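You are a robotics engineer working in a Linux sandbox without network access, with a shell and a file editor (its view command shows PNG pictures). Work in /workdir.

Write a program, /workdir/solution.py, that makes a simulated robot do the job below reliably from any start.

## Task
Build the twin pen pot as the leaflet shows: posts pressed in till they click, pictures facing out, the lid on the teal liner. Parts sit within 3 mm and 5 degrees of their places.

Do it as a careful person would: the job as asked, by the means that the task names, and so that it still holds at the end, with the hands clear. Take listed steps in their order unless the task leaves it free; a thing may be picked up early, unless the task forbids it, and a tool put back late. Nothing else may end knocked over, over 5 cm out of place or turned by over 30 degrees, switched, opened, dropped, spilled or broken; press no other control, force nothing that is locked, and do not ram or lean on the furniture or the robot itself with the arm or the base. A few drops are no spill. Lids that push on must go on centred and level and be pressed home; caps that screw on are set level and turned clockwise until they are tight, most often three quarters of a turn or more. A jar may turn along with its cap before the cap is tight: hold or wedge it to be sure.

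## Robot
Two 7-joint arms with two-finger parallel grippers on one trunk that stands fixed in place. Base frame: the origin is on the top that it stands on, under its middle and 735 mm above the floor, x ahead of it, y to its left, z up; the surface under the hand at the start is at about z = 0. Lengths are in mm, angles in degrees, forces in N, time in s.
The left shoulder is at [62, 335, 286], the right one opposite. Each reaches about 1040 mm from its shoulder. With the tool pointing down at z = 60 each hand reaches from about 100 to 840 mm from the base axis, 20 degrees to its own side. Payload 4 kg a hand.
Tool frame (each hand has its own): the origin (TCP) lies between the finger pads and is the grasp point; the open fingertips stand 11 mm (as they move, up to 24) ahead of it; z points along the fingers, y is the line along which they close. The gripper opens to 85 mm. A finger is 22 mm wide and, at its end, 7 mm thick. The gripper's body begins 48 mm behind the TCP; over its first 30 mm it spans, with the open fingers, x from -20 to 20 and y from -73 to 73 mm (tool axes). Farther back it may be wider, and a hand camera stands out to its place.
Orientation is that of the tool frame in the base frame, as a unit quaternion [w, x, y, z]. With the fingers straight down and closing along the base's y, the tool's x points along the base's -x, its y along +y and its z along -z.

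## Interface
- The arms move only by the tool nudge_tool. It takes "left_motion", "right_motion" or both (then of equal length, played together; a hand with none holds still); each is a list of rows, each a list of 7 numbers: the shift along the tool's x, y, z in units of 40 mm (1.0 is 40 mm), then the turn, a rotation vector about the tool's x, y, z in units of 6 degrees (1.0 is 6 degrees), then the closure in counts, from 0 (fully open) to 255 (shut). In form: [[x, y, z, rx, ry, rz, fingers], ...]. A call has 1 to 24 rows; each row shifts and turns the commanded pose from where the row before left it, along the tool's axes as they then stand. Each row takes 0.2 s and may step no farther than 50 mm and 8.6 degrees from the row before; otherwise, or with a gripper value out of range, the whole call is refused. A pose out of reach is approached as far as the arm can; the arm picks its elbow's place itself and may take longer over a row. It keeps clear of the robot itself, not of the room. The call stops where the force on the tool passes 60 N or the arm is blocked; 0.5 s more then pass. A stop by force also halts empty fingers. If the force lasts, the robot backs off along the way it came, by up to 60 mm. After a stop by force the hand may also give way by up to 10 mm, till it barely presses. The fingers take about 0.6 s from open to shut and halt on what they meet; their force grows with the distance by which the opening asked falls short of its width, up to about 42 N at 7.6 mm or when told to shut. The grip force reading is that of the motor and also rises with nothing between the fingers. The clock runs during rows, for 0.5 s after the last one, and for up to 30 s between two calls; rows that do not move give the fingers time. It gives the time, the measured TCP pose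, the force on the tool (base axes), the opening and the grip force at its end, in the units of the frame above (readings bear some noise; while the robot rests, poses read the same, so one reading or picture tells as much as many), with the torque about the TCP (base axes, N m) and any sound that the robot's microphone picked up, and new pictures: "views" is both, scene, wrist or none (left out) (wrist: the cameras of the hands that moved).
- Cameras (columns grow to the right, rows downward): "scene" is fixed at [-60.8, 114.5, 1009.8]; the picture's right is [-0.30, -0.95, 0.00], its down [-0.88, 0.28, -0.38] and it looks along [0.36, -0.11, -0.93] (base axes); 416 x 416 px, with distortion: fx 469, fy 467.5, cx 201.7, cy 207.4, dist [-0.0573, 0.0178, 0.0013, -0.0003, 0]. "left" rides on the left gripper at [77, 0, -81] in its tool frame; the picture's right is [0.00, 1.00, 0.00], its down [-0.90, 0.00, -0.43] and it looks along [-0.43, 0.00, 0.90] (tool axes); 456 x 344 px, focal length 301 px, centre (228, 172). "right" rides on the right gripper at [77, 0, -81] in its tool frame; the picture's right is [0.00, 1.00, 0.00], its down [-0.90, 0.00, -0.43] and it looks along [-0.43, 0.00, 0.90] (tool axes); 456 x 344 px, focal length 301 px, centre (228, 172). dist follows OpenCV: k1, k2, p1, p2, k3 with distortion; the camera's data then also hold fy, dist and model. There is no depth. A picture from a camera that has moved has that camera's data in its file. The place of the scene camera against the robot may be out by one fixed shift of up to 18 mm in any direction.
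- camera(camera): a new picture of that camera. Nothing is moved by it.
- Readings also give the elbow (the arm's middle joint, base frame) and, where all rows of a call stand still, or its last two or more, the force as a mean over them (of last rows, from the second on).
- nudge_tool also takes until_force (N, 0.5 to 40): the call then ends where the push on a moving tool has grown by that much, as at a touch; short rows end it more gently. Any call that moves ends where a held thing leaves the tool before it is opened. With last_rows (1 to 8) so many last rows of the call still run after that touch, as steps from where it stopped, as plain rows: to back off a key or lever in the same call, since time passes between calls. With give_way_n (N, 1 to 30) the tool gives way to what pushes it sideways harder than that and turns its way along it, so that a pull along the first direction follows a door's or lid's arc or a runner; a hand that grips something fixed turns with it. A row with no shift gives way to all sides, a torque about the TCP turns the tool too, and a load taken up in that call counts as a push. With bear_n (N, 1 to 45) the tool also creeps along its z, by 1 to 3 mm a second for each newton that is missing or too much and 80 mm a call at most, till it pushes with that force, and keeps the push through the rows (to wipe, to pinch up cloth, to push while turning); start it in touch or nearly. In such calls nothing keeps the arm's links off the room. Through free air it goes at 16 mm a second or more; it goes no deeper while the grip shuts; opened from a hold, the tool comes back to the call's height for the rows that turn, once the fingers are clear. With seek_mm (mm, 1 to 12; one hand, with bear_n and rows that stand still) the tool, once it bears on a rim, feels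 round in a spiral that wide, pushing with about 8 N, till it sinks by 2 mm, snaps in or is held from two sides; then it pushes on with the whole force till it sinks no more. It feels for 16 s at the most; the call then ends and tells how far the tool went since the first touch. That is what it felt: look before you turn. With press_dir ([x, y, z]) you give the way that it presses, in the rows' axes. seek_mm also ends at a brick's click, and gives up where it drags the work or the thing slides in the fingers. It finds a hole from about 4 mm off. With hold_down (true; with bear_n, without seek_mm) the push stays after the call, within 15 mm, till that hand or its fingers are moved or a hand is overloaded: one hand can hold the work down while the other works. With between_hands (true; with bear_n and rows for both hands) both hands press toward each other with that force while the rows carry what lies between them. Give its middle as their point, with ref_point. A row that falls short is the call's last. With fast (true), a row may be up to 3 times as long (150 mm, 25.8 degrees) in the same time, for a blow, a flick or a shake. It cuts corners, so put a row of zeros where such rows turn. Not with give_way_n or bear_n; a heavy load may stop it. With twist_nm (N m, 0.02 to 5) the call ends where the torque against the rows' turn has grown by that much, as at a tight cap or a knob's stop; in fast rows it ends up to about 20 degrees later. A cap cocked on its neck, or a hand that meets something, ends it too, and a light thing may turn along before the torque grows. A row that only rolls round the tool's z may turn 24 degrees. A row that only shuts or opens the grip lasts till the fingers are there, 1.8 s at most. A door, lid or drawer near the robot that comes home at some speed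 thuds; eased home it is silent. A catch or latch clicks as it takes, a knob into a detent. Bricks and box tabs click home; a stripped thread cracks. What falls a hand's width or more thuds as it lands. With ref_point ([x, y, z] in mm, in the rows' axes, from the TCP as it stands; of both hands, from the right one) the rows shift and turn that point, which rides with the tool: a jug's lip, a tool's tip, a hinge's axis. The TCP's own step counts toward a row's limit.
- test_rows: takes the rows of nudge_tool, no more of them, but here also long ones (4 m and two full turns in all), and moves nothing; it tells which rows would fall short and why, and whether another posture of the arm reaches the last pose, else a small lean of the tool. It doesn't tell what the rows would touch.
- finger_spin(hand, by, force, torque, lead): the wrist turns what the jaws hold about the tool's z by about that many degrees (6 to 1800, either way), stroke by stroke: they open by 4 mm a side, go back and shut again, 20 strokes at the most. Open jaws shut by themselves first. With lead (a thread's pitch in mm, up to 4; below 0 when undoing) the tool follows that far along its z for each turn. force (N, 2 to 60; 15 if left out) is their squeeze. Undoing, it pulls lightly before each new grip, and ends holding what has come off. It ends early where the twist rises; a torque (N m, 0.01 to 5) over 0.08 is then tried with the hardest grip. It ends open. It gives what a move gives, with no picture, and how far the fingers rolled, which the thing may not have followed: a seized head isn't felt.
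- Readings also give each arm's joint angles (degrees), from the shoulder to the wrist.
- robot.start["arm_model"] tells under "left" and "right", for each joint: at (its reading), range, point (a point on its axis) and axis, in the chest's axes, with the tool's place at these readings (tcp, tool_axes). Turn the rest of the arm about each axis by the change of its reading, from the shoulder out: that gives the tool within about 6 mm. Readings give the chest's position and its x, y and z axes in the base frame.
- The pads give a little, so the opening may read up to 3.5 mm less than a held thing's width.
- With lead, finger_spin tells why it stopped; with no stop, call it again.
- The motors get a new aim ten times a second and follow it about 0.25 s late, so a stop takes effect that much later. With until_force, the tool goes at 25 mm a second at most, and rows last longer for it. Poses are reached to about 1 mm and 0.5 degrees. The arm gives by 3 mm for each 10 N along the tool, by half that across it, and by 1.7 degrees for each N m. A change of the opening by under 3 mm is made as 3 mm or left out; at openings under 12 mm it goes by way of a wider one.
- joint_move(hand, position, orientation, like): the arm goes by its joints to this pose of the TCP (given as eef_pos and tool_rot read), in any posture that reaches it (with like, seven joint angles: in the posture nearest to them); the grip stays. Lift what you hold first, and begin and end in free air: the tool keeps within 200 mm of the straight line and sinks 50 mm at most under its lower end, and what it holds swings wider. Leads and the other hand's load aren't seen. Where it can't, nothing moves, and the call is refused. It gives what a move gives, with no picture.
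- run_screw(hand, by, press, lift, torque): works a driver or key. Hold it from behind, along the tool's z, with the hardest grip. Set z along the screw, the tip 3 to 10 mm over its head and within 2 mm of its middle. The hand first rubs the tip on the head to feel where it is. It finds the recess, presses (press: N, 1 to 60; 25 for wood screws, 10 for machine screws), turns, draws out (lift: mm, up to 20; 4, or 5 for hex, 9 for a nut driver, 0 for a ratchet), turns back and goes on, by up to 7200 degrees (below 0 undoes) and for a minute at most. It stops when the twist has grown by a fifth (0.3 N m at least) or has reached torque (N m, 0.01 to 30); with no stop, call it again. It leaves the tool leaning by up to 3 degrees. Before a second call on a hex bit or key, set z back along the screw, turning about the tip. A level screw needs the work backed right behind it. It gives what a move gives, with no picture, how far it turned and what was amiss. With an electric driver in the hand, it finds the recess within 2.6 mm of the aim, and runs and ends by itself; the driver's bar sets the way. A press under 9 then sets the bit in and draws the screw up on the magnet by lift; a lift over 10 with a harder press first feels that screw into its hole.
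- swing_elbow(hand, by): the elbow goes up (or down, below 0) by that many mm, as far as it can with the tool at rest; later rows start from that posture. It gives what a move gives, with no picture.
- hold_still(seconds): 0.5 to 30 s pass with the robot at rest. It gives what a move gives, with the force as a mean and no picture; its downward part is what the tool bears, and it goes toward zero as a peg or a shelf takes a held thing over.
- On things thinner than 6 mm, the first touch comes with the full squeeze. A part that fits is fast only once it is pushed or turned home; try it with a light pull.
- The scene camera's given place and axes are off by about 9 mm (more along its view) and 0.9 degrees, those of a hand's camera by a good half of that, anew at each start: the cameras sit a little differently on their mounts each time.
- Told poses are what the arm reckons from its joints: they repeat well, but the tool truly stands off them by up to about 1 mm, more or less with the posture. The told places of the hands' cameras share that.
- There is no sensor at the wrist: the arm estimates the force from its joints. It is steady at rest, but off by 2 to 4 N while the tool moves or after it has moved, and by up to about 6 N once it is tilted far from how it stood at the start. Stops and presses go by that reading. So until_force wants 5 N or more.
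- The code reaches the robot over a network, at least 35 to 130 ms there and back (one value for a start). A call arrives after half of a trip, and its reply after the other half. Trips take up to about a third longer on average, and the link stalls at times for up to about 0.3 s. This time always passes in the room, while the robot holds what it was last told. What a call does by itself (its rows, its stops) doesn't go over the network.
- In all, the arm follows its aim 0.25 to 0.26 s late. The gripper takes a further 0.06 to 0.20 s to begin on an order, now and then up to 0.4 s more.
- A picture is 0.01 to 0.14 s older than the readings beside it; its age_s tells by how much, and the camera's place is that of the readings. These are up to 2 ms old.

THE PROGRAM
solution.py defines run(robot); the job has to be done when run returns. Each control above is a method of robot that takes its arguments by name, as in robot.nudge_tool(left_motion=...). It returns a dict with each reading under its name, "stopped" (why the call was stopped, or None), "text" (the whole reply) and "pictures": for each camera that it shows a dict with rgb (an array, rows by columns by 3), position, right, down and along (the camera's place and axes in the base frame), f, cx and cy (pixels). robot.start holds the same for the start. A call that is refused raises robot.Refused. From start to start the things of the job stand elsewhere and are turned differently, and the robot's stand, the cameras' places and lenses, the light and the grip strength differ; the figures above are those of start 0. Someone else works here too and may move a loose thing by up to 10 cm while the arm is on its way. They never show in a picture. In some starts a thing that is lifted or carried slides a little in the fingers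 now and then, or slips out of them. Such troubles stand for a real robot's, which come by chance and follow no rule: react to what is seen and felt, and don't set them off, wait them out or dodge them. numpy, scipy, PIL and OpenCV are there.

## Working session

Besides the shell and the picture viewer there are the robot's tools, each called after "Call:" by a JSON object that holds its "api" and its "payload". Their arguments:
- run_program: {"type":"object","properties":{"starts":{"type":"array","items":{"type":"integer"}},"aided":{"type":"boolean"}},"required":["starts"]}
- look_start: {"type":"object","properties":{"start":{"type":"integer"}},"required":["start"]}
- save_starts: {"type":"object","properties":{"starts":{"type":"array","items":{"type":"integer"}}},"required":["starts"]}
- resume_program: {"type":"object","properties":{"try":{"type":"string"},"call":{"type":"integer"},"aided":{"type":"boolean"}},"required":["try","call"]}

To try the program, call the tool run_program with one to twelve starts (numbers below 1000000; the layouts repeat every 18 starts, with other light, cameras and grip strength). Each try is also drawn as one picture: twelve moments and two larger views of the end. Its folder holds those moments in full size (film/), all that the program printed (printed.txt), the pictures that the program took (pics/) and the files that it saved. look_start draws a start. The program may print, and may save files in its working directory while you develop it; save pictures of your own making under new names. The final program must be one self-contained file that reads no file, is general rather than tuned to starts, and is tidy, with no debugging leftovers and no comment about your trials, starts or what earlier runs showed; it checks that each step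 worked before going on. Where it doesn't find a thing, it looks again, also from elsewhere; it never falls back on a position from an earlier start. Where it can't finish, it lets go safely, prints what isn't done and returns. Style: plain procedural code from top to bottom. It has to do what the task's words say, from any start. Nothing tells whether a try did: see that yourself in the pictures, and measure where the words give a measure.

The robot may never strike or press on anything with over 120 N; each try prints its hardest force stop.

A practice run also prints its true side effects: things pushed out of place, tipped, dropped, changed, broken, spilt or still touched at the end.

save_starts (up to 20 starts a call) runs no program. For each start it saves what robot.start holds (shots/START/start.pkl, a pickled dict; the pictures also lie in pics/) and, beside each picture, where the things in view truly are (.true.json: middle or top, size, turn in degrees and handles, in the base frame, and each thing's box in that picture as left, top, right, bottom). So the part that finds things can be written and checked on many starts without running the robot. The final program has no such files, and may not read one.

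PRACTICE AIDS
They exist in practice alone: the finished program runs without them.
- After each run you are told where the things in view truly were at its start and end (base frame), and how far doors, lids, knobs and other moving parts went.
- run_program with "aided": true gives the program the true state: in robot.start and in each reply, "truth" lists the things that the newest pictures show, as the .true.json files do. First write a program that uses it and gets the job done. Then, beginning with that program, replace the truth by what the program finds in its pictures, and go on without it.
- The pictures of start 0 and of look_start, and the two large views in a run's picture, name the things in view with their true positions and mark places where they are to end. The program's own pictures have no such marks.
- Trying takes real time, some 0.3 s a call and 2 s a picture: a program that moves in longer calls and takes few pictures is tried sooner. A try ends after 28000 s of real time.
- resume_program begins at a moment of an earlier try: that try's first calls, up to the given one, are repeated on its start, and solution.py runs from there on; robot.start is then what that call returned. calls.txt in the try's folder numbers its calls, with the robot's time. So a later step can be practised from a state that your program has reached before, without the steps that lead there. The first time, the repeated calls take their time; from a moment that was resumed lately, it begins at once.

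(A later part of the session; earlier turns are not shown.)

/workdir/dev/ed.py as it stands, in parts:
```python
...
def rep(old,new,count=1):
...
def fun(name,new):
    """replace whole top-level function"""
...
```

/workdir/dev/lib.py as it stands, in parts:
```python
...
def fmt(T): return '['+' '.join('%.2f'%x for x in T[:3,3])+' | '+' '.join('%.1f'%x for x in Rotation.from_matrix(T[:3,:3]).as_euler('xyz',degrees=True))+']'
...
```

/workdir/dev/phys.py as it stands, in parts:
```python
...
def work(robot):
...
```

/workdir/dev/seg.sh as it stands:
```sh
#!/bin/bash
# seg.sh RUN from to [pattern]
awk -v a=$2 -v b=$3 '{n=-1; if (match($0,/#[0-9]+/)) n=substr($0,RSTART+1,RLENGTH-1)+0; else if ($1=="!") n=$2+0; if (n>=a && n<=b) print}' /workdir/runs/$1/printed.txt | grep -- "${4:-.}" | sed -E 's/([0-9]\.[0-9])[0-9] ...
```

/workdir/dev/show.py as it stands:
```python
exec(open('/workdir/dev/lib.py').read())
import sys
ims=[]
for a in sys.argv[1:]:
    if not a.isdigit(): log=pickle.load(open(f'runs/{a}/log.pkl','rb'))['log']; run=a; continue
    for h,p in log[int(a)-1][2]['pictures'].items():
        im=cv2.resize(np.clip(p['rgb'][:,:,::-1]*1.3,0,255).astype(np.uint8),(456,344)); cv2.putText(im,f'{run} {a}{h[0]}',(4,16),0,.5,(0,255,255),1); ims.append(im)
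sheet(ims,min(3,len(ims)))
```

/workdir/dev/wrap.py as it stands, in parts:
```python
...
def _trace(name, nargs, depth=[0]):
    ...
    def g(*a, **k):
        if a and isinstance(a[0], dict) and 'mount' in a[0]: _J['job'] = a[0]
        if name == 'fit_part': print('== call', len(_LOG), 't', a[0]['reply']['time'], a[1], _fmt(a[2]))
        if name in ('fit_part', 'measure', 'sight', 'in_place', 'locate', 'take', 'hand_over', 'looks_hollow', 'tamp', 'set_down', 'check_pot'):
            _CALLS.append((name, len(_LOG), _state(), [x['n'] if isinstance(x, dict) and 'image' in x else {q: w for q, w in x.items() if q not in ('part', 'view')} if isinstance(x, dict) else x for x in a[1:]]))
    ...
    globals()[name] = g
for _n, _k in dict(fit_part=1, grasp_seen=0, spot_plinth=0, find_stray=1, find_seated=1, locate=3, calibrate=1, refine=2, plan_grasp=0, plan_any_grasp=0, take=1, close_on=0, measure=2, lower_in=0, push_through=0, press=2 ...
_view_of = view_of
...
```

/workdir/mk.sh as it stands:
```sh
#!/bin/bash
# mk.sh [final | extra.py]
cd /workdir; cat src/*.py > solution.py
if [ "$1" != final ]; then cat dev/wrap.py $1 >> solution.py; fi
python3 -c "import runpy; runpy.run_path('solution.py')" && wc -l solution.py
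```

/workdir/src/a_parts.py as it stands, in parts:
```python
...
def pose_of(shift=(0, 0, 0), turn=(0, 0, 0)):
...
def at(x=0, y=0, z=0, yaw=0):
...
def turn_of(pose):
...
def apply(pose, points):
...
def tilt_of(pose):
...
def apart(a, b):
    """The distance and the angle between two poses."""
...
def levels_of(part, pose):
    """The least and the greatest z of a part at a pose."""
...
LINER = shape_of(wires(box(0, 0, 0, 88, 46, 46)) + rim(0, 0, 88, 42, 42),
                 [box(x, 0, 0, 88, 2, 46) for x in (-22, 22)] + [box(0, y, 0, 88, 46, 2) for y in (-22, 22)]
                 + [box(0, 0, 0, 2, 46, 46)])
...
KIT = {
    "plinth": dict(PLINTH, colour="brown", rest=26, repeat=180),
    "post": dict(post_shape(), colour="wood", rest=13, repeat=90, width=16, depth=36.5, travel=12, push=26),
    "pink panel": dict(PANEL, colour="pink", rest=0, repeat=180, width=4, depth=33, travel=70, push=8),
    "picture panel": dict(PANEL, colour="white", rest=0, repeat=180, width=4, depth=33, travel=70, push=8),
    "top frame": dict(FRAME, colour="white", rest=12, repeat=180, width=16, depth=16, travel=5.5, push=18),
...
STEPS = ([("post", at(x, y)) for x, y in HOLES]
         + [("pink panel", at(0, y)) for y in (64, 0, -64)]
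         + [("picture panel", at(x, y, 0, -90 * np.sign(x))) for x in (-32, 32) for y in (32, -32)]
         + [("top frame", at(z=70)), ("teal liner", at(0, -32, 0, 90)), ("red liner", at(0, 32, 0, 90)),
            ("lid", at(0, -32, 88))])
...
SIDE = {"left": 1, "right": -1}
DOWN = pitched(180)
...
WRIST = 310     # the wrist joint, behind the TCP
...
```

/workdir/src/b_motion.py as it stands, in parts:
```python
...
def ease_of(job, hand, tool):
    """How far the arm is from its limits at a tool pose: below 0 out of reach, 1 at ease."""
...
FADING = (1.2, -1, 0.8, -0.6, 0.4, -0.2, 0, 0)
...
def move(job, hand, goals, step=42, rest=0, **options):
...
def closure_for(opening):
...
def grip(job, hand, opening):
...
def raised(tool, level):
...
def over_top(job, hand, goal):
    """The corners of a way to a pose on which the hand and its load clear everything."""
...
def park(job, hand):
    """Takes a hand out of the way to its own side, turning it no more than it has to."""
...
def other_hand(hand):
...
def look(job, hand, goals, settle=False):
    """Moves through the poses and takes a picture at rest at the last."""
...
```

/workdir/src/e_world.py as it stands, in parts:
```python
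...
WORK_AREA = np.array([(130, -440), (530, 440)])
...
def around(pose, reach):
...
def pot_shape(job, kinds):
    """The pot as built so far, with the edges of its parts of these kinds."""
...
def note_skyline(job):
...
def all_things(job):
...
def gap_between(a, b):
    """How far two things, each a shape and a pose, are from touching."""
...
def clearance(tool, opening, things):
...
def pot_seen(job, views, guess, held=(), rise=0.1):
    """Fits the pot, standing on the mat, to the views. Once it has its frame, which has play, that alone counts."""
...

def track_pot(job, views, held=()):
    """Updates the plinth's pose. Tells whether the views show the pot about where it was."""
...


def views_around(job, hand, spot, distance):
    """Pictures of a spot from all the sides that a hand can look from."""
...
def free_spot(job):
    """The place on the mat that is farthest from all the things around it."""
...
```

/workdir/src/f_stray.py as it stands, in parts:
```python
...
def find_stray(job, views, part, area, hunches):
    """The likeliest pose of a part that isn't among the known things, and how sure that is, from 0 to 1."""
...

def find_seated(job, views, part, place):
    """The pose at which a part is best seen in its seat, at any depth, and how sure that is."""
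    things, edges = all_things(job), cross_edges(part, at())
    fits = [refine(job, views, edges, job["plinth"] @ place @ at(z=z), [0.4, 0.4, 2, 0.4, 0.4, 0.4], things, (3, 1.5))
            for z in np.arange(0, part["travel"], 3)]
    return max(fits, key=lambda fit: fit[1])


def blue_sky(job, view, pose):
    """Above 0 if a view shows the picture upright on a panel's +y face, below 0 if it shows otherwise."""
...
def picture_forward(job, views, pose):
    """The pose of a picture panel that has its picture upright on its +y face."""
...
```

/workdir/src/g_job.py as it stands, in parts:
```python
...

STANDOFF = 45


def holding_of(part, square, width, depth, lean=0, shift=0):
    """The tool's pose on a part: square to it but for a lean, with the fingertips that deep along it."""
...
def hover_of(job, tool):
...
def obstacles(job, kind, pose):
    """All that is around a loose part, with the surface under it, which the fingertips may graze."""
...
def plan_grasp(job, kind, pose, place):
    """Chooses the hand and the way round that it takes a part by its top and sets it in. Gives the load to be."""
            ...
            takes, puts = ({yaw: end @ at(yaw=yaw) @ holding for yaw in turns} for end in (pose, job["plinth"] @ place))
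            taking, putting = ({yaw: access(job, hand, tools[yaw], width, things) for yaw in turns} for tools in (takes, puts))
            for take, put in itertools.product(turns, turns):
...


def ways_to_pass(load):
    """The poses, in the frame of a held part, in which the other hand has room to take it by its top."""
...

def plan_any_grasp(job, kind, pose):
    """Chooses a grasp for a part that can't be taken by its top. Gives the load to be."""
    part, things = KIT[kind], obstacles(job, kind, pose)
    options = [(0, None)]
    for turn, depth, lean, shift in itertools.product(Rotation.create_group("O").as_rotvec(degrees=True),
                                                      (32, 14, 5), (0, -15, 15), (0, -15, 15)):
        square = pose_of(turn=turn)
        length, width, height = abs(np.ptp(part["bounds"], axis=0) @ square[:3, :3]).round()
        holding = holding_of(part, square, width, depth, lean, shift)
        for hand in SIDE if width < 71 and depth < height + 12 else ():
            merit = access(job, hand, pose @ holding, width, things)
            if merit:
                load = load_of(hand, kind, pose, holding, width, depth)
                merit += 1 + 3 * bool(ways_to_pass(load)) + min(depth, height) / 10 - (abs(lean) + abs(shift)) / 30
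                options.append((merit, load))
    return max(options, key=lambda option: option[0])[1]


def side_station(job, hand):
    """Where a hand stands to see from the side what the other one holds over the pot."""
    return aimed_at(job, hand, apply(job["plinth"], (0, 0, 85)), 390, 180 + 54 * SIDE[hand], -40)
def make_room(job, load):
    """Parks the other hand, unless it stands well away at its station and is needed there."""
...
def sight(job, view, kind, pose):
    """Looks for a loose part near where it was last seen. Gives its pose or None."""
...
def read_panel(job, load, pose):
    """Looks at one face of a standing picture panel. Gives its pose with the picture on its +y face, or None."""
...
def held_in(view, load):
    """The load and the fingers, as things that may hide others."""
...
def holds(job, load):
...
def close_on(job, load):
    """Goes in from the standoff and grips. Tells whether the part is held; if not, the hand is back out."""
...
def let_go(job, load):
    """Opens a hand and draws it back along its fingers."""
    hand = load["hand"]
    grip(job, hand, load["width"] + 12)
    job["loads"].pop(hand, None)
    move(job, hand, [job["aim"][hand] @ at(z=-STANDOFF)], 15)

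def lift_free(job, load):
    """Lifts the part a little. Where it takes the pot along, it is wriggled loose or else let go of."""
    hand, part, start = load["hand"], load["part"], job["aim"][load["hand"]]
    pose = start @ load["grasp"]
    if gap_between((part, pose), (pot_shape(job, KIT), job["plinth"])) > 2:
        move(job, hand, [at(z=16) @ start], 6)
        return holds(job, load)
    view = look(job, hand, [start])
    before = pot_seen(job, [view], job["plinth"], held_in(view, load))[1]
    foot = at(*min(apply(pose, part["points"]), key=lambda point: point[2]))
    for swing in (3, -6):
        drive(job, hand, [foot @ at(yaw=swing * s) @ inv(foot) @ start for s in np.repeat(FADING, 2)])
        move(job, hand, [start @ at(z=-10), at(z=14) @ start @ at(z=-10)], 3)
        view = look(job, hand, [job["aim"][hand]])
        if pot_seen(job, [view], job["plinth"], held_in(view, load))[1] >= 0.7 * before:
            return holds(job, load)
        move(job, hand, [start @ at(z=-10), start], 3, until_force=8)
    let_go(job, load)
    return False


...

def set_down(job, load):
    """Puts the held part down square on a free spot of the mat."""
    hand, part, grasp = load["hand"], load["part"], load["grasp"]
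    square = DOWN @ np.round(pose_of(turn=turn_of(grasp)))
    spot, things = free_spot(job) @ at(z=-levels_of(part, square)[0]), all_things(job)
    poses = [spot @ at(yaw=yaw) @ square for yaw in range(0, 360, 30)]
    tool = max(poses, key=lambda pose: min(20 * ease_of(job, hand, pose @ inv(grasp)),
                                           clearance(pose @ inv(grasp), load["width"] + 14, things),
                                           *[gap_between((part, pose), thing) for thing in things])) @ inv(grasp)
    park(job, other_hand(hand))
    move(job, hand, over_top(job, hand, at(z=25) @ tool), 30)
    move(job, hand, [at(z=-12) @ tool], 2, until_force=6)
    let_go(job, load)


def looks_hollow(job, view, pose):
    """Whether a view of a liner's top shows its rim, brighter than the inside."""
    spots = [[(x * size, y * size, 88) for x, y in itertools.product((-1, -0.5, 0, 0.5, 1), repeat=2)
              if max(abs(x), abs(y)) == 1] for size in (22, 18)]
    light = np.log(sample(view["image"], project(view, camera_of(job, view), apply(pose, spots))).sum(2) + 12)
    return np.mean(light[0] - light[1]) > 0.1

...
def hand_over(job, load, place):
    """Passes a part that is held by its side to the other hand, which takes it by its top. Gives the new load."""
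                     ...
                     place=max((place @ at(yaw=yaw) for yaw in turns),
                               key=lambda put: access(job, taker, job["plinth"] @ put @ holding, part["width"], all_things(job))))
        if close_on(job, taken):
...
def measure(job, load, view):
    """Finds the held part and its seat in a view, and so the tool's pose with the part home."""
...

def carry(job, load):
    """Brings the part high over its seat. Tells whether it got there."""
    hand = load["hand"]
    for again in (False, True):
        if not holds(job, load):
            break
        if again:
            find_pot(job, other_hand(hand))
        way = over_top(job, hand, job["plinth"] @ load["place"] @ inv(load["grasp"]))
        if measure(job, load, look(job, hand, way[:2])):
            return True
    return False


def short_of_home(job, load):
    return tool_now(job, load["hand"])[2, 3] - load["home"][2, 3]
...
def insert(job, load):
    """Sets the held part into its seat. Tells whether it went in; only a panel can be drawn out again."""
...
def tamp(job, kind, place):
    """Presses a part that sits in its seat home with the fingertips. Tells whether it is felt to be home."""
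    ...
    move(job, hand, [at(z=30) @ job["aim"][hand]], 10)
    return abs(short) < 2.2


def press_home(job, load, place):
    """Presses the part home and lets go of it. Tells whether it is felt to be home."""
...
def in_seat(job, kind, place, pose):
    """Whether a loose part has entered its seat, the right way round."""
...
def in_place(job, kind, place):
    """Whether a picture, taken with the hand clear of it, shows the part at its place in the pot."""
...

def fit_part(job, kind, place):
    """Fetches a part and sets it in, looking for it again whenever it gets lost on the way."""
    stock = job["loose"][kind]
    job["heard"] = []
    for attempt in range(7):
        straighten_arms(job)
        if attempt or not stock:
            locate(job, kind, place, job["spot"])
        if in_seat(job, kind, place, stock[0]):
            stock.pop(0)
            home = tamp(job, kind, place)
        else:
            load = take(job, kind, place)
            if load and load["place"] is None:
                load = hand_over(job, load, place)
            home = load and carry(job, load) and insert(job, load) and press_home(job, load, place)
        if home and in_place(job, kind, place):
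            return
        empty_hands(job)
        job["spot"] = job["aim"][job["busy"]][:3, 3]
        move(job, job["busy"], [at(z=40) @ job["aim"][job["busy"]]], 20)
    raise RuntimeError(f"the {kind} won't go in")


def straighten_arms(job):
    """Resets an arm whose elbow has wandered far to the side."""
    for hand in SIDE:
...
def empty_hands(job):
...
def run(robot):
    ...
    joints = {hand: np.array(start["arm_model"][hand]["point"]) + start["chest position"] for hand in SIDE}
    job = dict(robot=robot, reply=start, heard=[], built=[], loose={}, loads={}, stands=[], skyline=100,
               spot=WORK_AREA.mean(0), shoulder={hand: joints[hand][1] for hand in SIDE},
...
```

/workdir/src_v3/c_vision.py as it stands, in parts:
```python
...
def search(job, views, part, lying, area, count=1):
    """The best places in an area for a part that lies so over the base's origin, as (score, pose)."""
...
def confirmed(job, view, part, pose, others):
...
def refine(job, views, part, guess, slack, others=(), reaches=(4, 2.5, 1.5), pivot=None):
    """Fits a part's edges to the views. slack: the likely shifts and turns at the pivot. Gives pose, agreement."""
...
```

```bash
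cd /workdir && python3 - <<'E'
import pickle
R=sum((pickle.load(open(f'/tmp/R{i}.pkl','rb')) for i in (0,1)),[])
for r in sorted(R,key=lambda r:-r[6]):
    if r[5]>0.55 or r[6]>0.5: print(r[0],r[1],r[2],int(r[3]),r[4],r[5],r[6],r[7])
E
dev/seg.sh 016_start9 95 130 'find_s\|locate'
```

```text
start10 485 top  0 0.5 1.0 0.99 [1.0, 1.0, 1.0, 1.0]
start10 489 top  0 0.6 0.99 0.99 [1.0, 1.0, 1.0, 1.0]
start0 97 post 1 64.8 0.97 0.96 [0.9, 1.0, 1.0, 1.0]
start6 168 pink 1 1.7 0.99 0.96 [0.9, 1.0, 1.0, 1.0]
start6 173 pink 1 1.7 0.97 0.96 [0.9, 1.0, 1.0, 1.0, 1.0]
start10 563 red  1 0.5 0.97 0.96 [0.9, 0.9, 1.0, 1.0]
start1 109 post 1 71.9 0.96 0.95 [1.0, 1.0, 1.0, 1.0]
start6 124 pink 1 1.5 0.96 0.95 [0.9, 0.9, 1.0, 1.0, 1.0]
start6 128 pink 1 1.3 0.98 0.95 [0.9, 1.0, 1.0, 1.0]
start10 527 red  1 1.1 0.89 0.95 [0.9, 0.9, 1.0, 1.0, 1.0]
start10 597 red  1 0.8 0.96 0.95 [0.9, 0.9, 1.0, 1.0]
start10 613 red  1 0.9 0.96 0.95 [0.9, 0.9, 1.0, 1.0]
start3 154 post 1 63.3 0.96 0.95 [0.9, 0.9, 1.0, 1.0]
start15 96 post 1 64.3 0.96 0.95 [0.9, 0.9, 1.0, 1.0]
start1 50 post 1 0.8 0.95 0.94 [0.8, 0.9, 1.0, 1.0, 1.0]
start10 543 red  1 1.6 0.96 0.94 [0.9, 0.9, 0.9, 1.0, 1.0]
start10 547 red  1 1.4 0.96 0.94 [0.9, 0.9, 1.0, 1.0]
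start10 593 red  1 0.9 0.97 0.94 [0.9, 0.9, 0.9, 1.0, 1.0]
start1 45 post 1 0.9 0.95 0.93 [0.9, 0.9, 0.9, 0.9]
start6 198 pict 1 1.9 0.96 0.93 [0.9, 0.9, 0.9, 1.0]
start6 203 pict 1 1.9 0.96 0.93 [0.8, 1.0, 1.0, 1.0, 1.0]
start10 580 red  1 0.8 0.95 0.93 [0.9, 0.9, 0.9, 1.0]
start10 609 red  1 1.0 0.96 0.93 [0.9, 0.9, 0.9, 1.0, 1.0]
start3 150 post 1 63.1 0.95 0.93 [0.9, 0.9, 0.9, 1.0, 1.0]
start3 403 lid 1 1.0 0.97 0.93 [0.9, 0.9, 0.9, 1.0, 1.0]
start1 105 post 1 71.6 0.94 0.92 [0.9, 0.9, 0.9, 0.9, 1.0]
start10 559 red  1 0.9 0.94 0.92 [0.9, 0.9, 0.9, 0.9, 1.0]
start10 576 red  1 0.7 0.95 0.92 [0.8, 0.9, 0.9, 0.9, 1.0]
start3 398 lid 1 1.2 0.94 0.9 [0.8, 0.9, 0.9, 1.0]
start15 92 post 1 64.3 0.91 0.9 [0.8, 0.9, 0.9, 0.9, 1.0]
start0 93 post 1 65.0 0.9 0.89 [0.8, 0.8, 0.9, 0.9, 0.9]
start3 355 teal 1 2.4 0.81 0.8 [0.7, 0.8, 0.8, 0.9]
start3 360 teal 1 2.1 0.76 0.74 [0.7, 0.7, 0.7, 0.8, 0.8]
start0 259 pict 1 78.6 0.78 0.71 [0.7, 0.7, 0.7, 0.7]
start10 531 red  1 2.0 0.73 0.71 [0.4, 0.7, 0.7, 1.0]
start3 214 pink 1 3.2 0.69 0.68 [0.4, 0.6, 0.8, 0.9]
start12 191 pink 1 65.8 0.58 0.61 [0.4, 0.5, 0.5, 0.8, 0.9]
start3 219 pink 1 2.8 0.66 0.6 [0.5, 0.6, 0.6, 0.7, 0.7]
start12 448 teal 1 162.2 0.77 0.58 [0.0, 0.7, 0.7, 0.9]
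start10 426 pict 1 51.3 0.59 0.57 [0.5, 0.5, 0.6, 0.6]
start10 431 pict 1 51.2 0.58 0.53 [0.4, 0.5, 0.5, 0.6, 0.6]
start0 311 pict 1 65.1 0.53 0.51 [0.4, 0.4, 0.5, 0.6, 0.7]
start10 354 pict 1 91.6 0.66 0.43 [0.0, 0.2, 0.5, 0.7, 0.7]
start15 287 pict 1 64.7 0.72 0.38 [0.0, 0.1, 0.6, 0.9]
start0 361 pict 1 62.8 0.78 0.37 [0.0, 0.0, 0.7, 0.8]
start0 305 pict 1 63.1 0.74 0.34 [0.0, 0.0, 0.6, 0.8]
start0 326 pict 1 77.8 0.87 0.33 [0.0, 0.0, 0.0, 0.8, 0.8]
start12 433 teal 1 161.9 0.73 0.33 [0.0, 0.0, 0.6, 0.7]
start12 429 teal 1 128.9 0.56 0.32 [0.2, 0.2, 0.3, 0.6]
start12 444 teal 1 129.0 0.6 0.32 [0.2, 0.2, 0.2, 0.6]
start0 291 pict 1 62.7 0.67 0.3 [0.0, 0.0, 0.6, 0.6]
start0 187 pink 1 70.5 0.67 0.29 [0.0, 0.0, 0.3, 0.9]
start0 279 pict 1 63.5 0.74 0.28 [0.0, 0.0, 0.5, 0.6]
start15 168 pink 1 73.7 0.66 0.27 [0.0, 0.0, 0.3, 0.8]
start6 339 lid 1 324.9 0.79 0.22 [0.0, 0.1, 0.2, 0.3, 0.6]
start15 302 pict 1 63.7 0.65 0.21 [0.0, 0.0, 0.3, 0.5]
start10 322 pict 1 66.8 0.69 0.17 [0.0, 0.0, 0.0, 0.7]
start5 160 pink 1 90.0 0.64 0.15 [0.0, 0.0, 0.0, 0.6]
start10 345 pict 1 73.0 0.6 0.15 [0.0, 0.0, 0.0, 0.6]
start15 269 pict 1 79.2 0.6 0.15 [0.0, 0.0, 0.0, 0.6]
start10 358 pict 1 94.2 0.75 0.14 [0.0, 0.0, 0.0, 0.6]
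start15 225 pict 1 204.9 0.77 0.14 [0.0, 0.0, 0.0, 0.0, 0.7]
start15 173 pink 1 65.7 0.64 0.13 [0.0, 0.0, 0.0, 0.0, 0.6]
start15 273 pict 1 71.5 0.65 0.13 [0.0, 0.0, 0.0, 0.5]
#101 find_seated (v97,v98,v99,v100,v101) -> ([341.1 162.5 42.2|0.1 -0.2 0.4],0.3)
#101 find_stray (v97,v98,v99,v100,v101) -> ([119.9 185.0 9.5|-89.5 -0.9 -113.3],0.9)
#106 find_seated (v102,v103,v104,v105,v106) -> ([341.6 162.4 38.9|0 0 0.3],0.4)
#106 find_stray (v102,v103,v104,v105,v106) -> ([172.2 161.8 7.6|79.0 76.2 -124.8],0.6)
#112 find_seated (v108,v109,v110,v111,v112) -> ([340.8 163.0 38.0|0.9 -0.9 0.3],0.2)
#112 find_stray (v108,v109,v110,v111,v112) -> ([514.5 -124.6 7.1|91.0 18.3 179.8],0.4)
#117 find_seated (v113,v114,v115,v116,v117) -> ([341.1 162.4 41.0|-0.7 0.2 0],0.2)
#117 find_stray (v113,v114,v115,v116,v117) -> ([121.2 188.1 7.3|89.6 -1.5 65.9],0.9)
#126 find_seated (v118,v119,v121,v123,v126) -> ([341.3 162.7 45.2|0.2 0 0.3],0.3)
#126 find_stray (v118,v119,v121,v123,v126) -> ([121.1 187.4 15.3|97.4 0 65.7],0.6)
#130 find_seated (v127,v128,v129,v130) -> ([341.3 162.9 35.6|0 0 0.2],0.0)
#130 find_stray (v127,v128,v129,v130) -> ([513.8 -248.4 7.8|111.3 -83.9 156.9],0.3)
```

```bash
cd /workdir && dev/seg.sh 016_start10 513 600 'find_s\|tamp\|!\|in_place' | cut -c1-200; python3 dev/calls.py 016_start10 532 539 'red'; python3 dev/show.py 016_start10 527 559 571
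```

```text
#513 in_place teal liner -> True
! 521 RIGDROP row 3 left the tool
#527 find_seated (v523,v524,v525,v526,v527) -> ([311.5 130.5 105.8|0.5 0.1 88.1],0.8)
#531 find_seated (v528,v529,v530,v531) -> ([310.7 130.1 105.8|1.1 0.2 88.0],0.9)
#537 tamp red liner -> False
#543 find_seated (v539,v540,v541,v542,v543) -> ([310.6 129.9 37.0|0 -0.1 88.1],0.6)
#543 find_stray (v539,v540,v541,v542,v543) -> ([309.6 129.2 34.6|-0.5 0.4 -91.8],0.7)
#547 find_seated (v544,v545,v546,v547) -> ([310.4 129.3 34.9|-0.1 -0.5 88.3],0.9)
#553 tamp red liner -> False
#559 find_seated (v555,v556,v557,v558,v559) -> ([310.6 129.9 36.8|0.2 -0.2 88.2],0.7)
#559 find_stray (v555,v556,v557,v558,v559) -> ([309.9 128.1 34.8|-0.3 -0.2 -91.9],0.7)
#563 find_seated (v560,v561,v562,v563) -> ([311.1 129.6 37.9|-0.3 -0.5 88.3],0.7)
#563 find_stray (v560,v561,v562,v563) -> ([309.7 128.7 34.7|-0.1 -0.3 178.3],0.8)
! 569 1660.9 left [310.0, 130.2, 148.0] F [1.0, -0.2, 1.5] w 36.3 ['stopped in row 2 (left hand): the held thing left the tool; the commanded pose is now the ']
#569 tamp red liner -> True
#570 in_place red liner -> False
#576 find_seated (v572,v573,v574,v575,v576) -> ([310.6 130 36.8|0.1 -0.2 88.4],0.7)
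#576 find_stray (v572,v573,v574,v575,v576) -> ([309.1 128.7 34.8|-0.1 -0.8 178.3],0.7)
#580 find_seated (v577,v578,v579,v580) -> ([310.3 129.0 34.7|0 -0.3 88.2],0.9)
! 586 1714.9 left [310.0, 131.5, 147.8] F [0.2, -0.2, 0.4] w 38.0 ['stopped in row 2 (left hand): the held thing left the tool; the commanded pose is now the ']
#586 tamp red liner -> True
#587 in_place red liner -> False
#593 find_seated (v589,v590,v591,v592,v593) -> ([310.6 129.9 36.8|0.1 -0.2 88.3],0.7)
#593 find_stray (v589,v590,v591,v592,v593) -> ([310.1 128.6 34.6|0.1 -0.3 88.3],0.7)
#597 find_seated (v594,v595,v596,v597) -> ([310.4 130.1 34.7|0 0 88.2],0.7)
#597 find_stray (v594,v595,v596,v597) -> ([310.1 128.3 34.8|0 0.2 -1.8],0.8)
532 1540.2 l 8 [311.20 130.40 240.80 | 179.9 0.2 -91.9] F [0.0, -0.2, 0.1] w 85.1  []
533 1541.7 l 1 [311.10 130.40 241.00 | 179.9 0.2 -92.1] F [0.1, -0.1, 0.1] w 38.4  []
534 1542.7 l 2 [310.90 130.60 230.60 | 179.9 0.2 -92.1] F [0.3, 0.3, 0.8] w 38.4  []
535 1548.1 l 24 [311.10 130.20 162.90 | 179.8 0.4 -91.9] F [1.0, -0.5, 0.7] w 37.5  []
536 1551.3 l 10 [316.30 128.70 142.60 | -178.8 -0.2 -92.1] F [6.1, 2.4, 15.5] w 37.3  []
537 1552.8 l 4 [310.90 130.20 165.10 | 179.9 -0.1 -92.1] F [0.9, -0.5, -0.5] w 39.1  []
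538 1554.0 l 3 [311.60 129.90 206.10 | 179.9 -0.2 -92.1] F [0.3, -0.3, 0.1] w 39.1  []
539 1557.6 l 15 [226.10 99.60 278.00 | 179.8 8.0 -160.0] F [1.4, 0.2, -0.5] w 85.1  [([310.0, 130.0, 79.0], -92.0, 0)]
```

View /workdir/pics/a.png

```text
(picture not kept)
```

```bash
cd /workdir && python3 dev/show.py 016_start2 149 154 016_start0 254 016_start1 166 016_start5 145 016_start9 101; dev/seg.sh 016_start0 244 266 'find_stray\|plan_\|close_on\|sight' ; dev/seg.sh 016_start1 156 180 'find_stray\|plan_\|close_on\|sight\|lift'; dev/seg.sh 016_start5 134 190 'find_stray\|plan_\|close_on\|sight\|lift'
```

```text
#251 find_stray (v248,v249,v250,v251) -> ([72.6 90.6 0.9|-89.6 0.9 -171.7],0.8)
#259 find_stray (v252,v254,v256,v259) -> ([74.5 91.6 1.0|89.9 3.0 8.0],0.9)
#259 plan_grasp -> None
#259 plan_any_grasp -> <picture panel right G[-34.5 0 -16.3|-90 0 -90] tool[80.1 57.6 17.4|-177.0 0.1 98.0]>
#261 sight v261 picture panel -> [73.9 91.0 0.7|-89.9 -3.0 -172.0]
#261 plan_grasp -> None
#261 plan_any_grasp -> <picture panel right G[-34.5 0 -16.3|-90 0 -90] tool[79.6 57.0 17.1|-177.0 0.1 98.0]>
#265 close_on -> False
#163 find_stray (v160,v161,v162,v163) -> ([311.3 51.0 51.2|-89.5 -33.3 0.4],0.9)
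#168 find_stray (v164,v165,v166,v167,v168) -> ([311.4 50.8 51.0|-89.8 -33.4 0.5],0.9)
#168 plan_grasp -> None
#168 plan_any_grasp -> <pink panel right G[-13.2 -34.5 -18.3|-90 -15.0 0] tool[317.8 85.3 72.8|179.8 18.4 -179.4]>
#171 sight v171 pink panel -> [311.3 50.9 51.2|-89.8 -33.4 0.3]
#171 plan_grasp -> None
#171 plan_any_grasp -> <pink panel right G[13.2 34.5 -18.3|-90 -15.0 180] tool[317.8 85.4 72.9|-179.8 -18.4 0.4]>
#173 sight v173 pink panel -> [311.6 50.7 51.5|-89.8 -33.3 0.3]
#173 plan_grasp -> None
#173 plan_any_grasp -> <pink panel right G[-13.2 -34.5 -18.3|-90 -15.0 0] tool[318.2 85.2 73.3|179.8 18.3 -179.6]>
#175 sight v175 pink panel -> [311.2 50.8 51.5|-89.8 -33.3 0.2]
#175 plan_grasp -> None
#175 plan_any_grasp -> <pink panel right G[-13.2 -34.5 -18.3|-90 -15.0 0] tool[317.8 85.3 73.2|179.8 18.3 -179.7]>
#178 close_on -> True
#142 find_stray (v138,v139,v140,v141,v142) -> ([331.0 84.7 35.7|-40.7 0.1 88.1],0.9)
#147 find_stray (v143,v144,v145,v146,v147) -> ([330.9 84.7 35.6|-40.5 0.1 88.2],0.9)
#147 plan_grasp -> None
#147 plan_any_grasp -> <pink panel right G[-15.0 0 -60.9|0 0 180] tool[290.8 71.0 81.9|139.5 0.1 88.2]>
#149 sight v149 pink panel -> [332.7 85.0 35.5|-40.6 0.1 87.9]
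#149 plan_grasp -> None
#149 plan_any_grasp -> <pink panel left G[0.8 0 -64.8|0 15.0 0] tool[291.4 69.0 82.9|-138.4 11.3 -82.3]>
#152 sight v152 pink panel -> [330.8 84.5 35.6|-40.7 0.1 87.9]
#152 plan_grasp -> None
#152 plan_any_grasp -> <pink panel right G[-15.0 0 -60.9|0 0 180] tool[290.6 71.0 81.8|139.3 0.1 87.9]>
#154 sight v154 pink panel -> [332.6 85.1 35.5|-40.7 0.1 87.9]
#154 plan_grasp -> None
#154 plan_any_grasp -> <pink panel left G[0.8 0 -64.8|0 15.0 0] tool[291.2 69.0 82.9|-138.4 11.2 -82.2]>
#160 find_stray (v157,v158,v159,v160) -> ([350.5 225.8 135.0|-53.5 29.7 -1.5],0.2)
#170 find_stray (v162,v164,v166,v169,v170) -> ([331.9 86.4 33.6|39.8 0.9 -91.7],0.9)
#179 find_stray (v172,v174,v176,v179) -> ([302.5 123.7 53.0|-68.6 -40.7 169.8],0.6)
#187 find_stray (v180,v181,v183,v185,v187) -> ([333.1 84.7 35.9|-40.9 -0.1 88.0],0.8)
```

View /workdir/pics/a.png

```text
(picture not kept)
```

```bash
cd /workdir && cat > /tmp/e6.py <<'E'
exec(open('/workdir/dev/ed.py').read())
fun('track_pot','''
def track_pot(job, views, held=(), guess=None):
    """Updates the plinth's pose. Tells whether the views show the pot near the guess, or near where it was."""
    pose, share = pot_seen(job, views, job["plinth"] if guess is None else guess, held)
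    if share > 0.65:
        job["plinth"] = pose
    return share > 0.65
''')
fun('find_pot','''
def find_pot(job, views):
    """Looks for the pot where it was, and then far around. Tells whether the views show it."""
    was = job["plinth"]
    return track_pot(job, views) or any(
        track_pot(job, views, guess=guess if apart(guess, was)[1] < 90 else guess @ at(yaw=180))
        for _, guess in search(job, views, KIT["plinth"], at(z=was[2, 3]), around(was, 130), 2))
''')
fun('find_seated','''
def find_seated(job, views, part, place):
    """The pose at which a part is best seen in its seat, at any depth, and how sure that is."""
    things, edges = all_things(job), cross_edges(part, at())
    fits = [refine(job, views, edges, job["plinth"] @ place @ at(z=z), [0.4, 0.4, 2, 0.4, 0.4, 0.4], things, (3, 1.5))
            for z in np.arange(0, part["travel"], 3)]
    pose = max(fits, key=lambda fit: fit[1])[0]
    return pose, np.mean([confirmed(job, view, edges, pose, things) for view in views])
''')
fun('locate','''
def locate(job, kind, place):
    """Looks for a missing part, first where it was lost and then all over, and notes it as the next to take."""
    part = KIT[kind]
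    for spot in [job["spot"]] + [(x, y) for y in (0, -260, 260) for x in (380, 230)]:
        target, hunches = at(*np.clip(spot[:2], *WORK_AREA), job["mat"]), []
        for distance, reach, least in ((380, 220, 0.5), (260, 30, 0.78)):
            views = views_around(job, "left" if target[1, 3] > 0 else "right", target[:3, 3], distance)
            if apart(target, job["plinth"])[0] < 150:
                find_pot(job, views)
            pose, sure = find_seated(job, views, part, place)
            if sure < 0.8:
                pose, sure = find_stray(job, views, part, np.minimum(around(target, reach), WORK_AREA[1]), hunches)
            target, hunches = pose @ at(*part["middle"]), [pose]
            if sure < least:
                break
        else:
            if tilt_of(pose) < 2:
                pose = at(*target[:3, 3], turn_of(pose)[2]) @ at(*-part["middle"])
            job["loose"][kind].insert(0, picture_forward(job, views, pose) if kind == "picture panel" else pose)
            return note_skyline(job)
    raise RuntimeError(f"the {kind} can't be found")
''')
rep('STANDOFF = 45\n','STANDOFF = 45\nPLAY = 14       # how much wider than a part the fingers open\n')
fun('load_of','''
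def load_of(hand, kind, pose, holding, width, depth, play=PLAY):
    return dict(hand=hand, kind=kind, part=KIT[kind], tool=pose @ holding, grasp=inv(holding), width=width,
                opening=width + play, depth=depth, doubt=0.3 if tilt_of(pose) > 1 else 0, place=None)
''')
fun('access','''
def access(job, hand, tool, opening, things):
    """How easily and with how much room a hand gets to a pose: 0 if it doesn't, 3 at best."""
    if tilt_of(tool @ DOWN) > 60 or any(max(apart(tool, failed)) < 6 for failed in job["failed"]):
        return 0
    ease = min(ease_of(job, hand, raised(tool, level)) for level in (0, job["skyline"] + 120))
    if ease <= 0 or apply(tool, (0, 0, -WRIST))[0] > WORK_AREA[1, 0] + 50:
        return 0
    back = tool @ at(z=-STANDOFF)
    room = min(clearance(pose, opening, things) for pose in (tool, tool @ at(z=-20), back, at(z=30) @ back))
    return ease + min(room / 4, 2) if room > 0.5 else 0
''')
rep('''            taking, putting = ({yaw: access(job, hand, tools[yaw], width, things) for yaw in turns} for tools in (takes, puts))''',
'''            taking, putting = ({yaw: access(job, hand, tools[yaw], width + PLAY, things) for yaw in turns}
                               for tools in (takes, puts))''')
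fun('plan_any_grasp','''
def plan_any_grasp(job, kind, pose):
    """Chooses a grasp for a part that can't be taken by its top, a cramped one if need be. Gives the load to be."""
    part, things = KIT[kind], obstacles(job, kind, pose)
    squares = [pose_of(turn=turn) for turn in Rotation.create_group("O").as_rotvec(degrees=True)]
    for play, leans, shifts in ((PLAY, (0, -15, 15), (0, -15, 15)), (8, range(-40, 41, 20), range(-24, 25, 12))):
        options = []
        for square, depth, lean, shift in itertools.product(squares, (32, 14, 5), leans, shifts):
            length, width, height = abs(np.ptp(part["bounds"], axis=0) @ square[:3, :3]).round()
            holding = holding_of(part, square, width, depth, lean, shift)
            for hand in SIDE if width < 71 and depth < height + 12 and abs(shift) < length / 2 else ():
                merit = access(job, hand, pose @ holding, width + play, things)
                if merit:
                    load = load_of(hand, kind, pose, holding, width, depth, play)
                    merit += 3 * bool(ways_to_pass(load)) + min(depth, height) / 10 - (abs(lean) + abs(shift)) / 30
                    options.append((merit, load))
        if options:
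            return max(options, key=lambda option: option[0])[1]
    return None
''')
rep('''    grip(job, hand, load["width"] + 12)
''','''    grip(job, hand, load["opening"] - 2)
''')
fun('lift_free','''
def lift_free(job, load):
    """Lifts the part a little. Where it takes the pot along, it is wriggled loose or else let go of."""
    hand, part, start = load["hand"], load["part"], job["aim"][load["hand"]]
    pose = start @ load["grasp"]
    if gap_between((part, pose), (pot_shape(job, KIT), job["plinth"])) > 2:
        move(job, hand, [at(z=16) @ start], 6)
        return holds(job, load)
    view = look(job, hand, [start])
    before = pot_seen(job, [view], job["plinth"], held_in(view, load))[1]
    foot = at(*min(apply(pose, part["points"]), key=lambda point: point[2]))
    for swing in (0, 3, -6):
        move(job, hand, [foot @ at(yaw=swing * size) @ inv(foot) @ start for size in FADING] + [at(z=20) @ start], 3)
        view = look(job, hand, [job["aim"][hand]])
        if pot_seen(job, [view], job["plinth"], held_in(view, load))[1] >= 0.7 * before:
            return holds(job, load)
        move(job, hand, [start], 3, until_force=8)
    let_go(job, load)
    return False
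''')
fun('take','''
def make_way(job, kind, pose):
    """Moves the liner that stands nearest to a hemmed-in part to a free spot."""
    gaps = [(gap_between((KIT[kind], pose), (LINER, poses[0])), liner)
            for liner, poses in job["loose"].items() if "liner" in liner and poses]
    gap, liner = min(gaps, default=(50, None))
    if gap >= 50:
        raise RuntimeError(f"the {kind} lies where the fingers can't get at it")
    load = take(job, liner, dict(STEPS)[liner])
    if load:
        set_down(job, load)
    locate(job, liner, dict(STEPS)[liner])
    job["spot"] = pose[:3, 3]


def get_ready(job, kind, pose, place):
    """Chooses how to take a part and readies both hands for that. Gives the load to be, or None."""
    load = plan_grasp(job, kind, pose, place) or plan_any_grasp(job, kind, pose)
    if not load:
        return make_way(job, kind, pose)
    make_room(job, load)
    job["busy"], job["closure"][load["hand"]] = load["hand"], closure_for(load["opening"])
    return load


def take(job, kind, place):
    """Picks up the next loose part of a kind. Gives the load, or None if that didn't work."""
    pose = job["loose"][kind].pop(0)
    job["spot"] = pose[:3, 3]
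    load = get_ready(job, kind, pose, place)
    if load and kind == "picture panel" and tilt_of(pose) < 1:
        pose = read_panel(job, load, pose)
        load = None if pose is None else get_ready(job, kind, pose, place)
    for _ in range(3) if load else ():
        hover = hover_of(job, load["tool"])
        seen = sight(job, look(job, load["hand"], over_top(job, load["hand"], hover)), kind, pose)
        if seen is None:
            break
        load["tool"], pose = seen @ inv(pose) @ load["tool"], seen
        if max(apart(hover, hover_of(job, load["tool"]))) < 6:
            if close_on(job, load) and lift_free(job, load):
                return load
            break
    job["failed"] += [load["tool"]] if load else []
    return None
''')
fun('set_down','''
def set_down(job, load):
    """Puts the held part down square on a free spot of the mat, with room to take it again either way."""
    hand, part, grasp = load["hand"], load["part"], load["grasp"]
    square = DOWN @ np.round(pose_of(turn=turn_of(grasp)))
    spot, things = free_spot(job) @ at(z=-levels_of(part, square)[0]), all_things(job)

    def room(pose):
        return min(20 * ease_of(job, hand, pose @ inv(grasp)), clearance(pose @ inv(grasp), load["opening"], things),
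                   5 + clearance(pose @ inv(grasp) @ at(yaw=90), 85, things),
                   *[gap_between((part, pose), thing) for thing in things])

    middle = apply(square, part["middle"])
    tool = max((spot @ at(yaw=yaw) @ at(*-middle[:2]) @ square for yaw in range(0, 360, 15)), key=room) @ inv(grasp)
    park(job, other_hand(hand))
    move(job, hand, over_top(job, hand, at(z=25) @ tool), 30)
    if holds(job, load):
        move(job, hand, [at(z=-12) @ tool], 2, until_force=6)
    job["spot"] = job["aim"][hand][:3, 3]
    let_go(job, load)
''')
rep('''key=lambda put: access(job, taker, job["plinth"] @ put @ holding, part["width"], all_things(job))))''',
    '''key=lambda put: access(job, taker, job["plinth"] @ put @ holding, part["width"] + PLAY, all_things(job))))''')
fun('carry','''
def carry(job, load):
    """Brings the part high over its seat, with the other hand looking for the pot if it isn't there."""
    hand, helper = load["hand"], other_hand(load["hand"])
    for distance in (0, 330, 420):
        if not holds(job, load):
            break
        if distance:
            find_pot(job, views_around(job, helper, job["plinth"][:3, 3], distance))
            park(job, helper)
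        way = over_top(job, hand, job["plinth"] @ load["place"] @ inv(load["grasp"]))
        if measure(job, load, look(job, hand, way[:2])):
            return True
    return False
''')
rep('    return abs(short) < 2.2\n','    return -4 < short < 2.2\n')
fun('fit_part','''
def fit_part(job, kind, place):
    """Fetches a part and sets it in, looking for it again whenever it gets lost on the way."""
    stock = job["loose"][kind]
    job["heard"], job["failed"] = [], []
    for attempt in range(10):
        straighten_arms(job)
        if attempt or not stock:
            locate(job, kind, place)
        if in_seat(job, kind, place, stock[0]):
            stock.pop(0)
            home = tamp(job, kind, place)
        else:
            load = take(job, kind, place)
            if not load:
                continue
            if load["place"] is None:
                load = hand_over(job, load, place)
            home = load and carry(job, load) and insert(job, load) and press_home(job, load, place)
        if home and in_place(job, kind, place):
            return
        job["spot"] = job["aim"][job["busy"]][:3, 3]
        empty_hands(job)
        move(job, job["busy"], [at(z=40) @ job["aim"][job["busy"]]], 20)
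    raise RuntimeError(f"the {kind} won't go in")
''')
rep('job = dict(robot=robot, reply=start, heard=[], built=[]','job = dict(robot=robot, reply=start, heard=[], failed=[], built=[]')
E
python3 /tmp/e6.py && sed -i 's/locate=3/locate=1, make_way=1/' dev/wrap.py && sed -i 's/drag_clear/make_way/g' dev/brief.py && ./mk.sh && cat > /tmp/t.py <<'E'
exec(open('/workdir/dev/lib.py').read())
for run in ['016_start2','016_start0','016_start5']:
    D=pickle.load(open(f'runs/{run}/log.pkl','rb'))
    c=[c for c in D['calls'] if c[0]=='take'][-1]
    job=dict(c[2],failed=[]); kind,place=c[3]; pose=job['loose'][kind].pop(0); t=time.time()
    l=plan_any_grasp(job,kind,pose); print(run,fmt(pose),l and (l['hand'],fmt(l['tool']),fmt(DOWN@l['grasp']),l['opening'],len(ways_to_pass(l))),time.time()-t)
    print([(k,gap_between((KIT[kind], pose), (LINER, p[0]))) for k,p in job['loose'].items() if 'liner' in k])
E
python3 /tmp/t.py
```

```text
1515 solution.py
016_start2 [414.29 74.16 8.20 | 0.0 0.0 -138.6] None 6.886794805526733
[('teal liner', np.float64(0.4523618565506453)), ('red liner', np.float64(6.643780037247936))]
016_start0 [280.34 66.85 40.24 | 0.0 0.0 -89.6] ('left', '[280.34 66.85 101.16 | 180.0 0.0 -89.6]', '[0.00 -0.00 -60.92 | 0.0 0.0 180.0]', np.float64(18.0), 0) 1.7651808261871338
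[('teal liner', 50), ('red liner', 50)]
016_start5 [332.08 85.14 34.99 | -40.7 0.1 88.0] ('right', '[291.83 71.61 81.18 | 139.3 0.1 88.0]', '[-15.00 -0.00 -60.92 | 0.0 0.0 180.0]', np.float64(18.0), 2) 3.139497756958008
[('teal liner', 50), ('red liner', 50)]
```

```bash
cd /workdir && cat > /tmp/e7.py <<'E'
exec(open('/workdir/dev/ed.py').read())
rep('''    gaps = [(gap_between((KIT[kind], pose), (LINER, poses[0])), liner)
            for liner, poses in job["loose"].items() if "liner" in liner and poses]
    gap, liner = min(gaps, default=(50, None))
    if gap >= 50:
''','''    spot = apply(pose, KIT[kind]["middle"])
    distance, liner = min([(norm(spot[:2] - poses[0][:2, 3]), other) for other, poses in job["loose"].items()
                           if "liner" in other and poses], default=(np.inf, None))
    if distance > 100:
''')
rep('''    locate(job, liner, dict(STEPS)[liner])
    job["spot"] = pose[:3, 3]
''','''    locate(job, liner, dict(STEPS)[liner])
    job["spot"] = spot
''')
E
python3 /tmp/e7.py && ./mk.sh && cp -r src src_v4
```

```text
1515 solution.py
```

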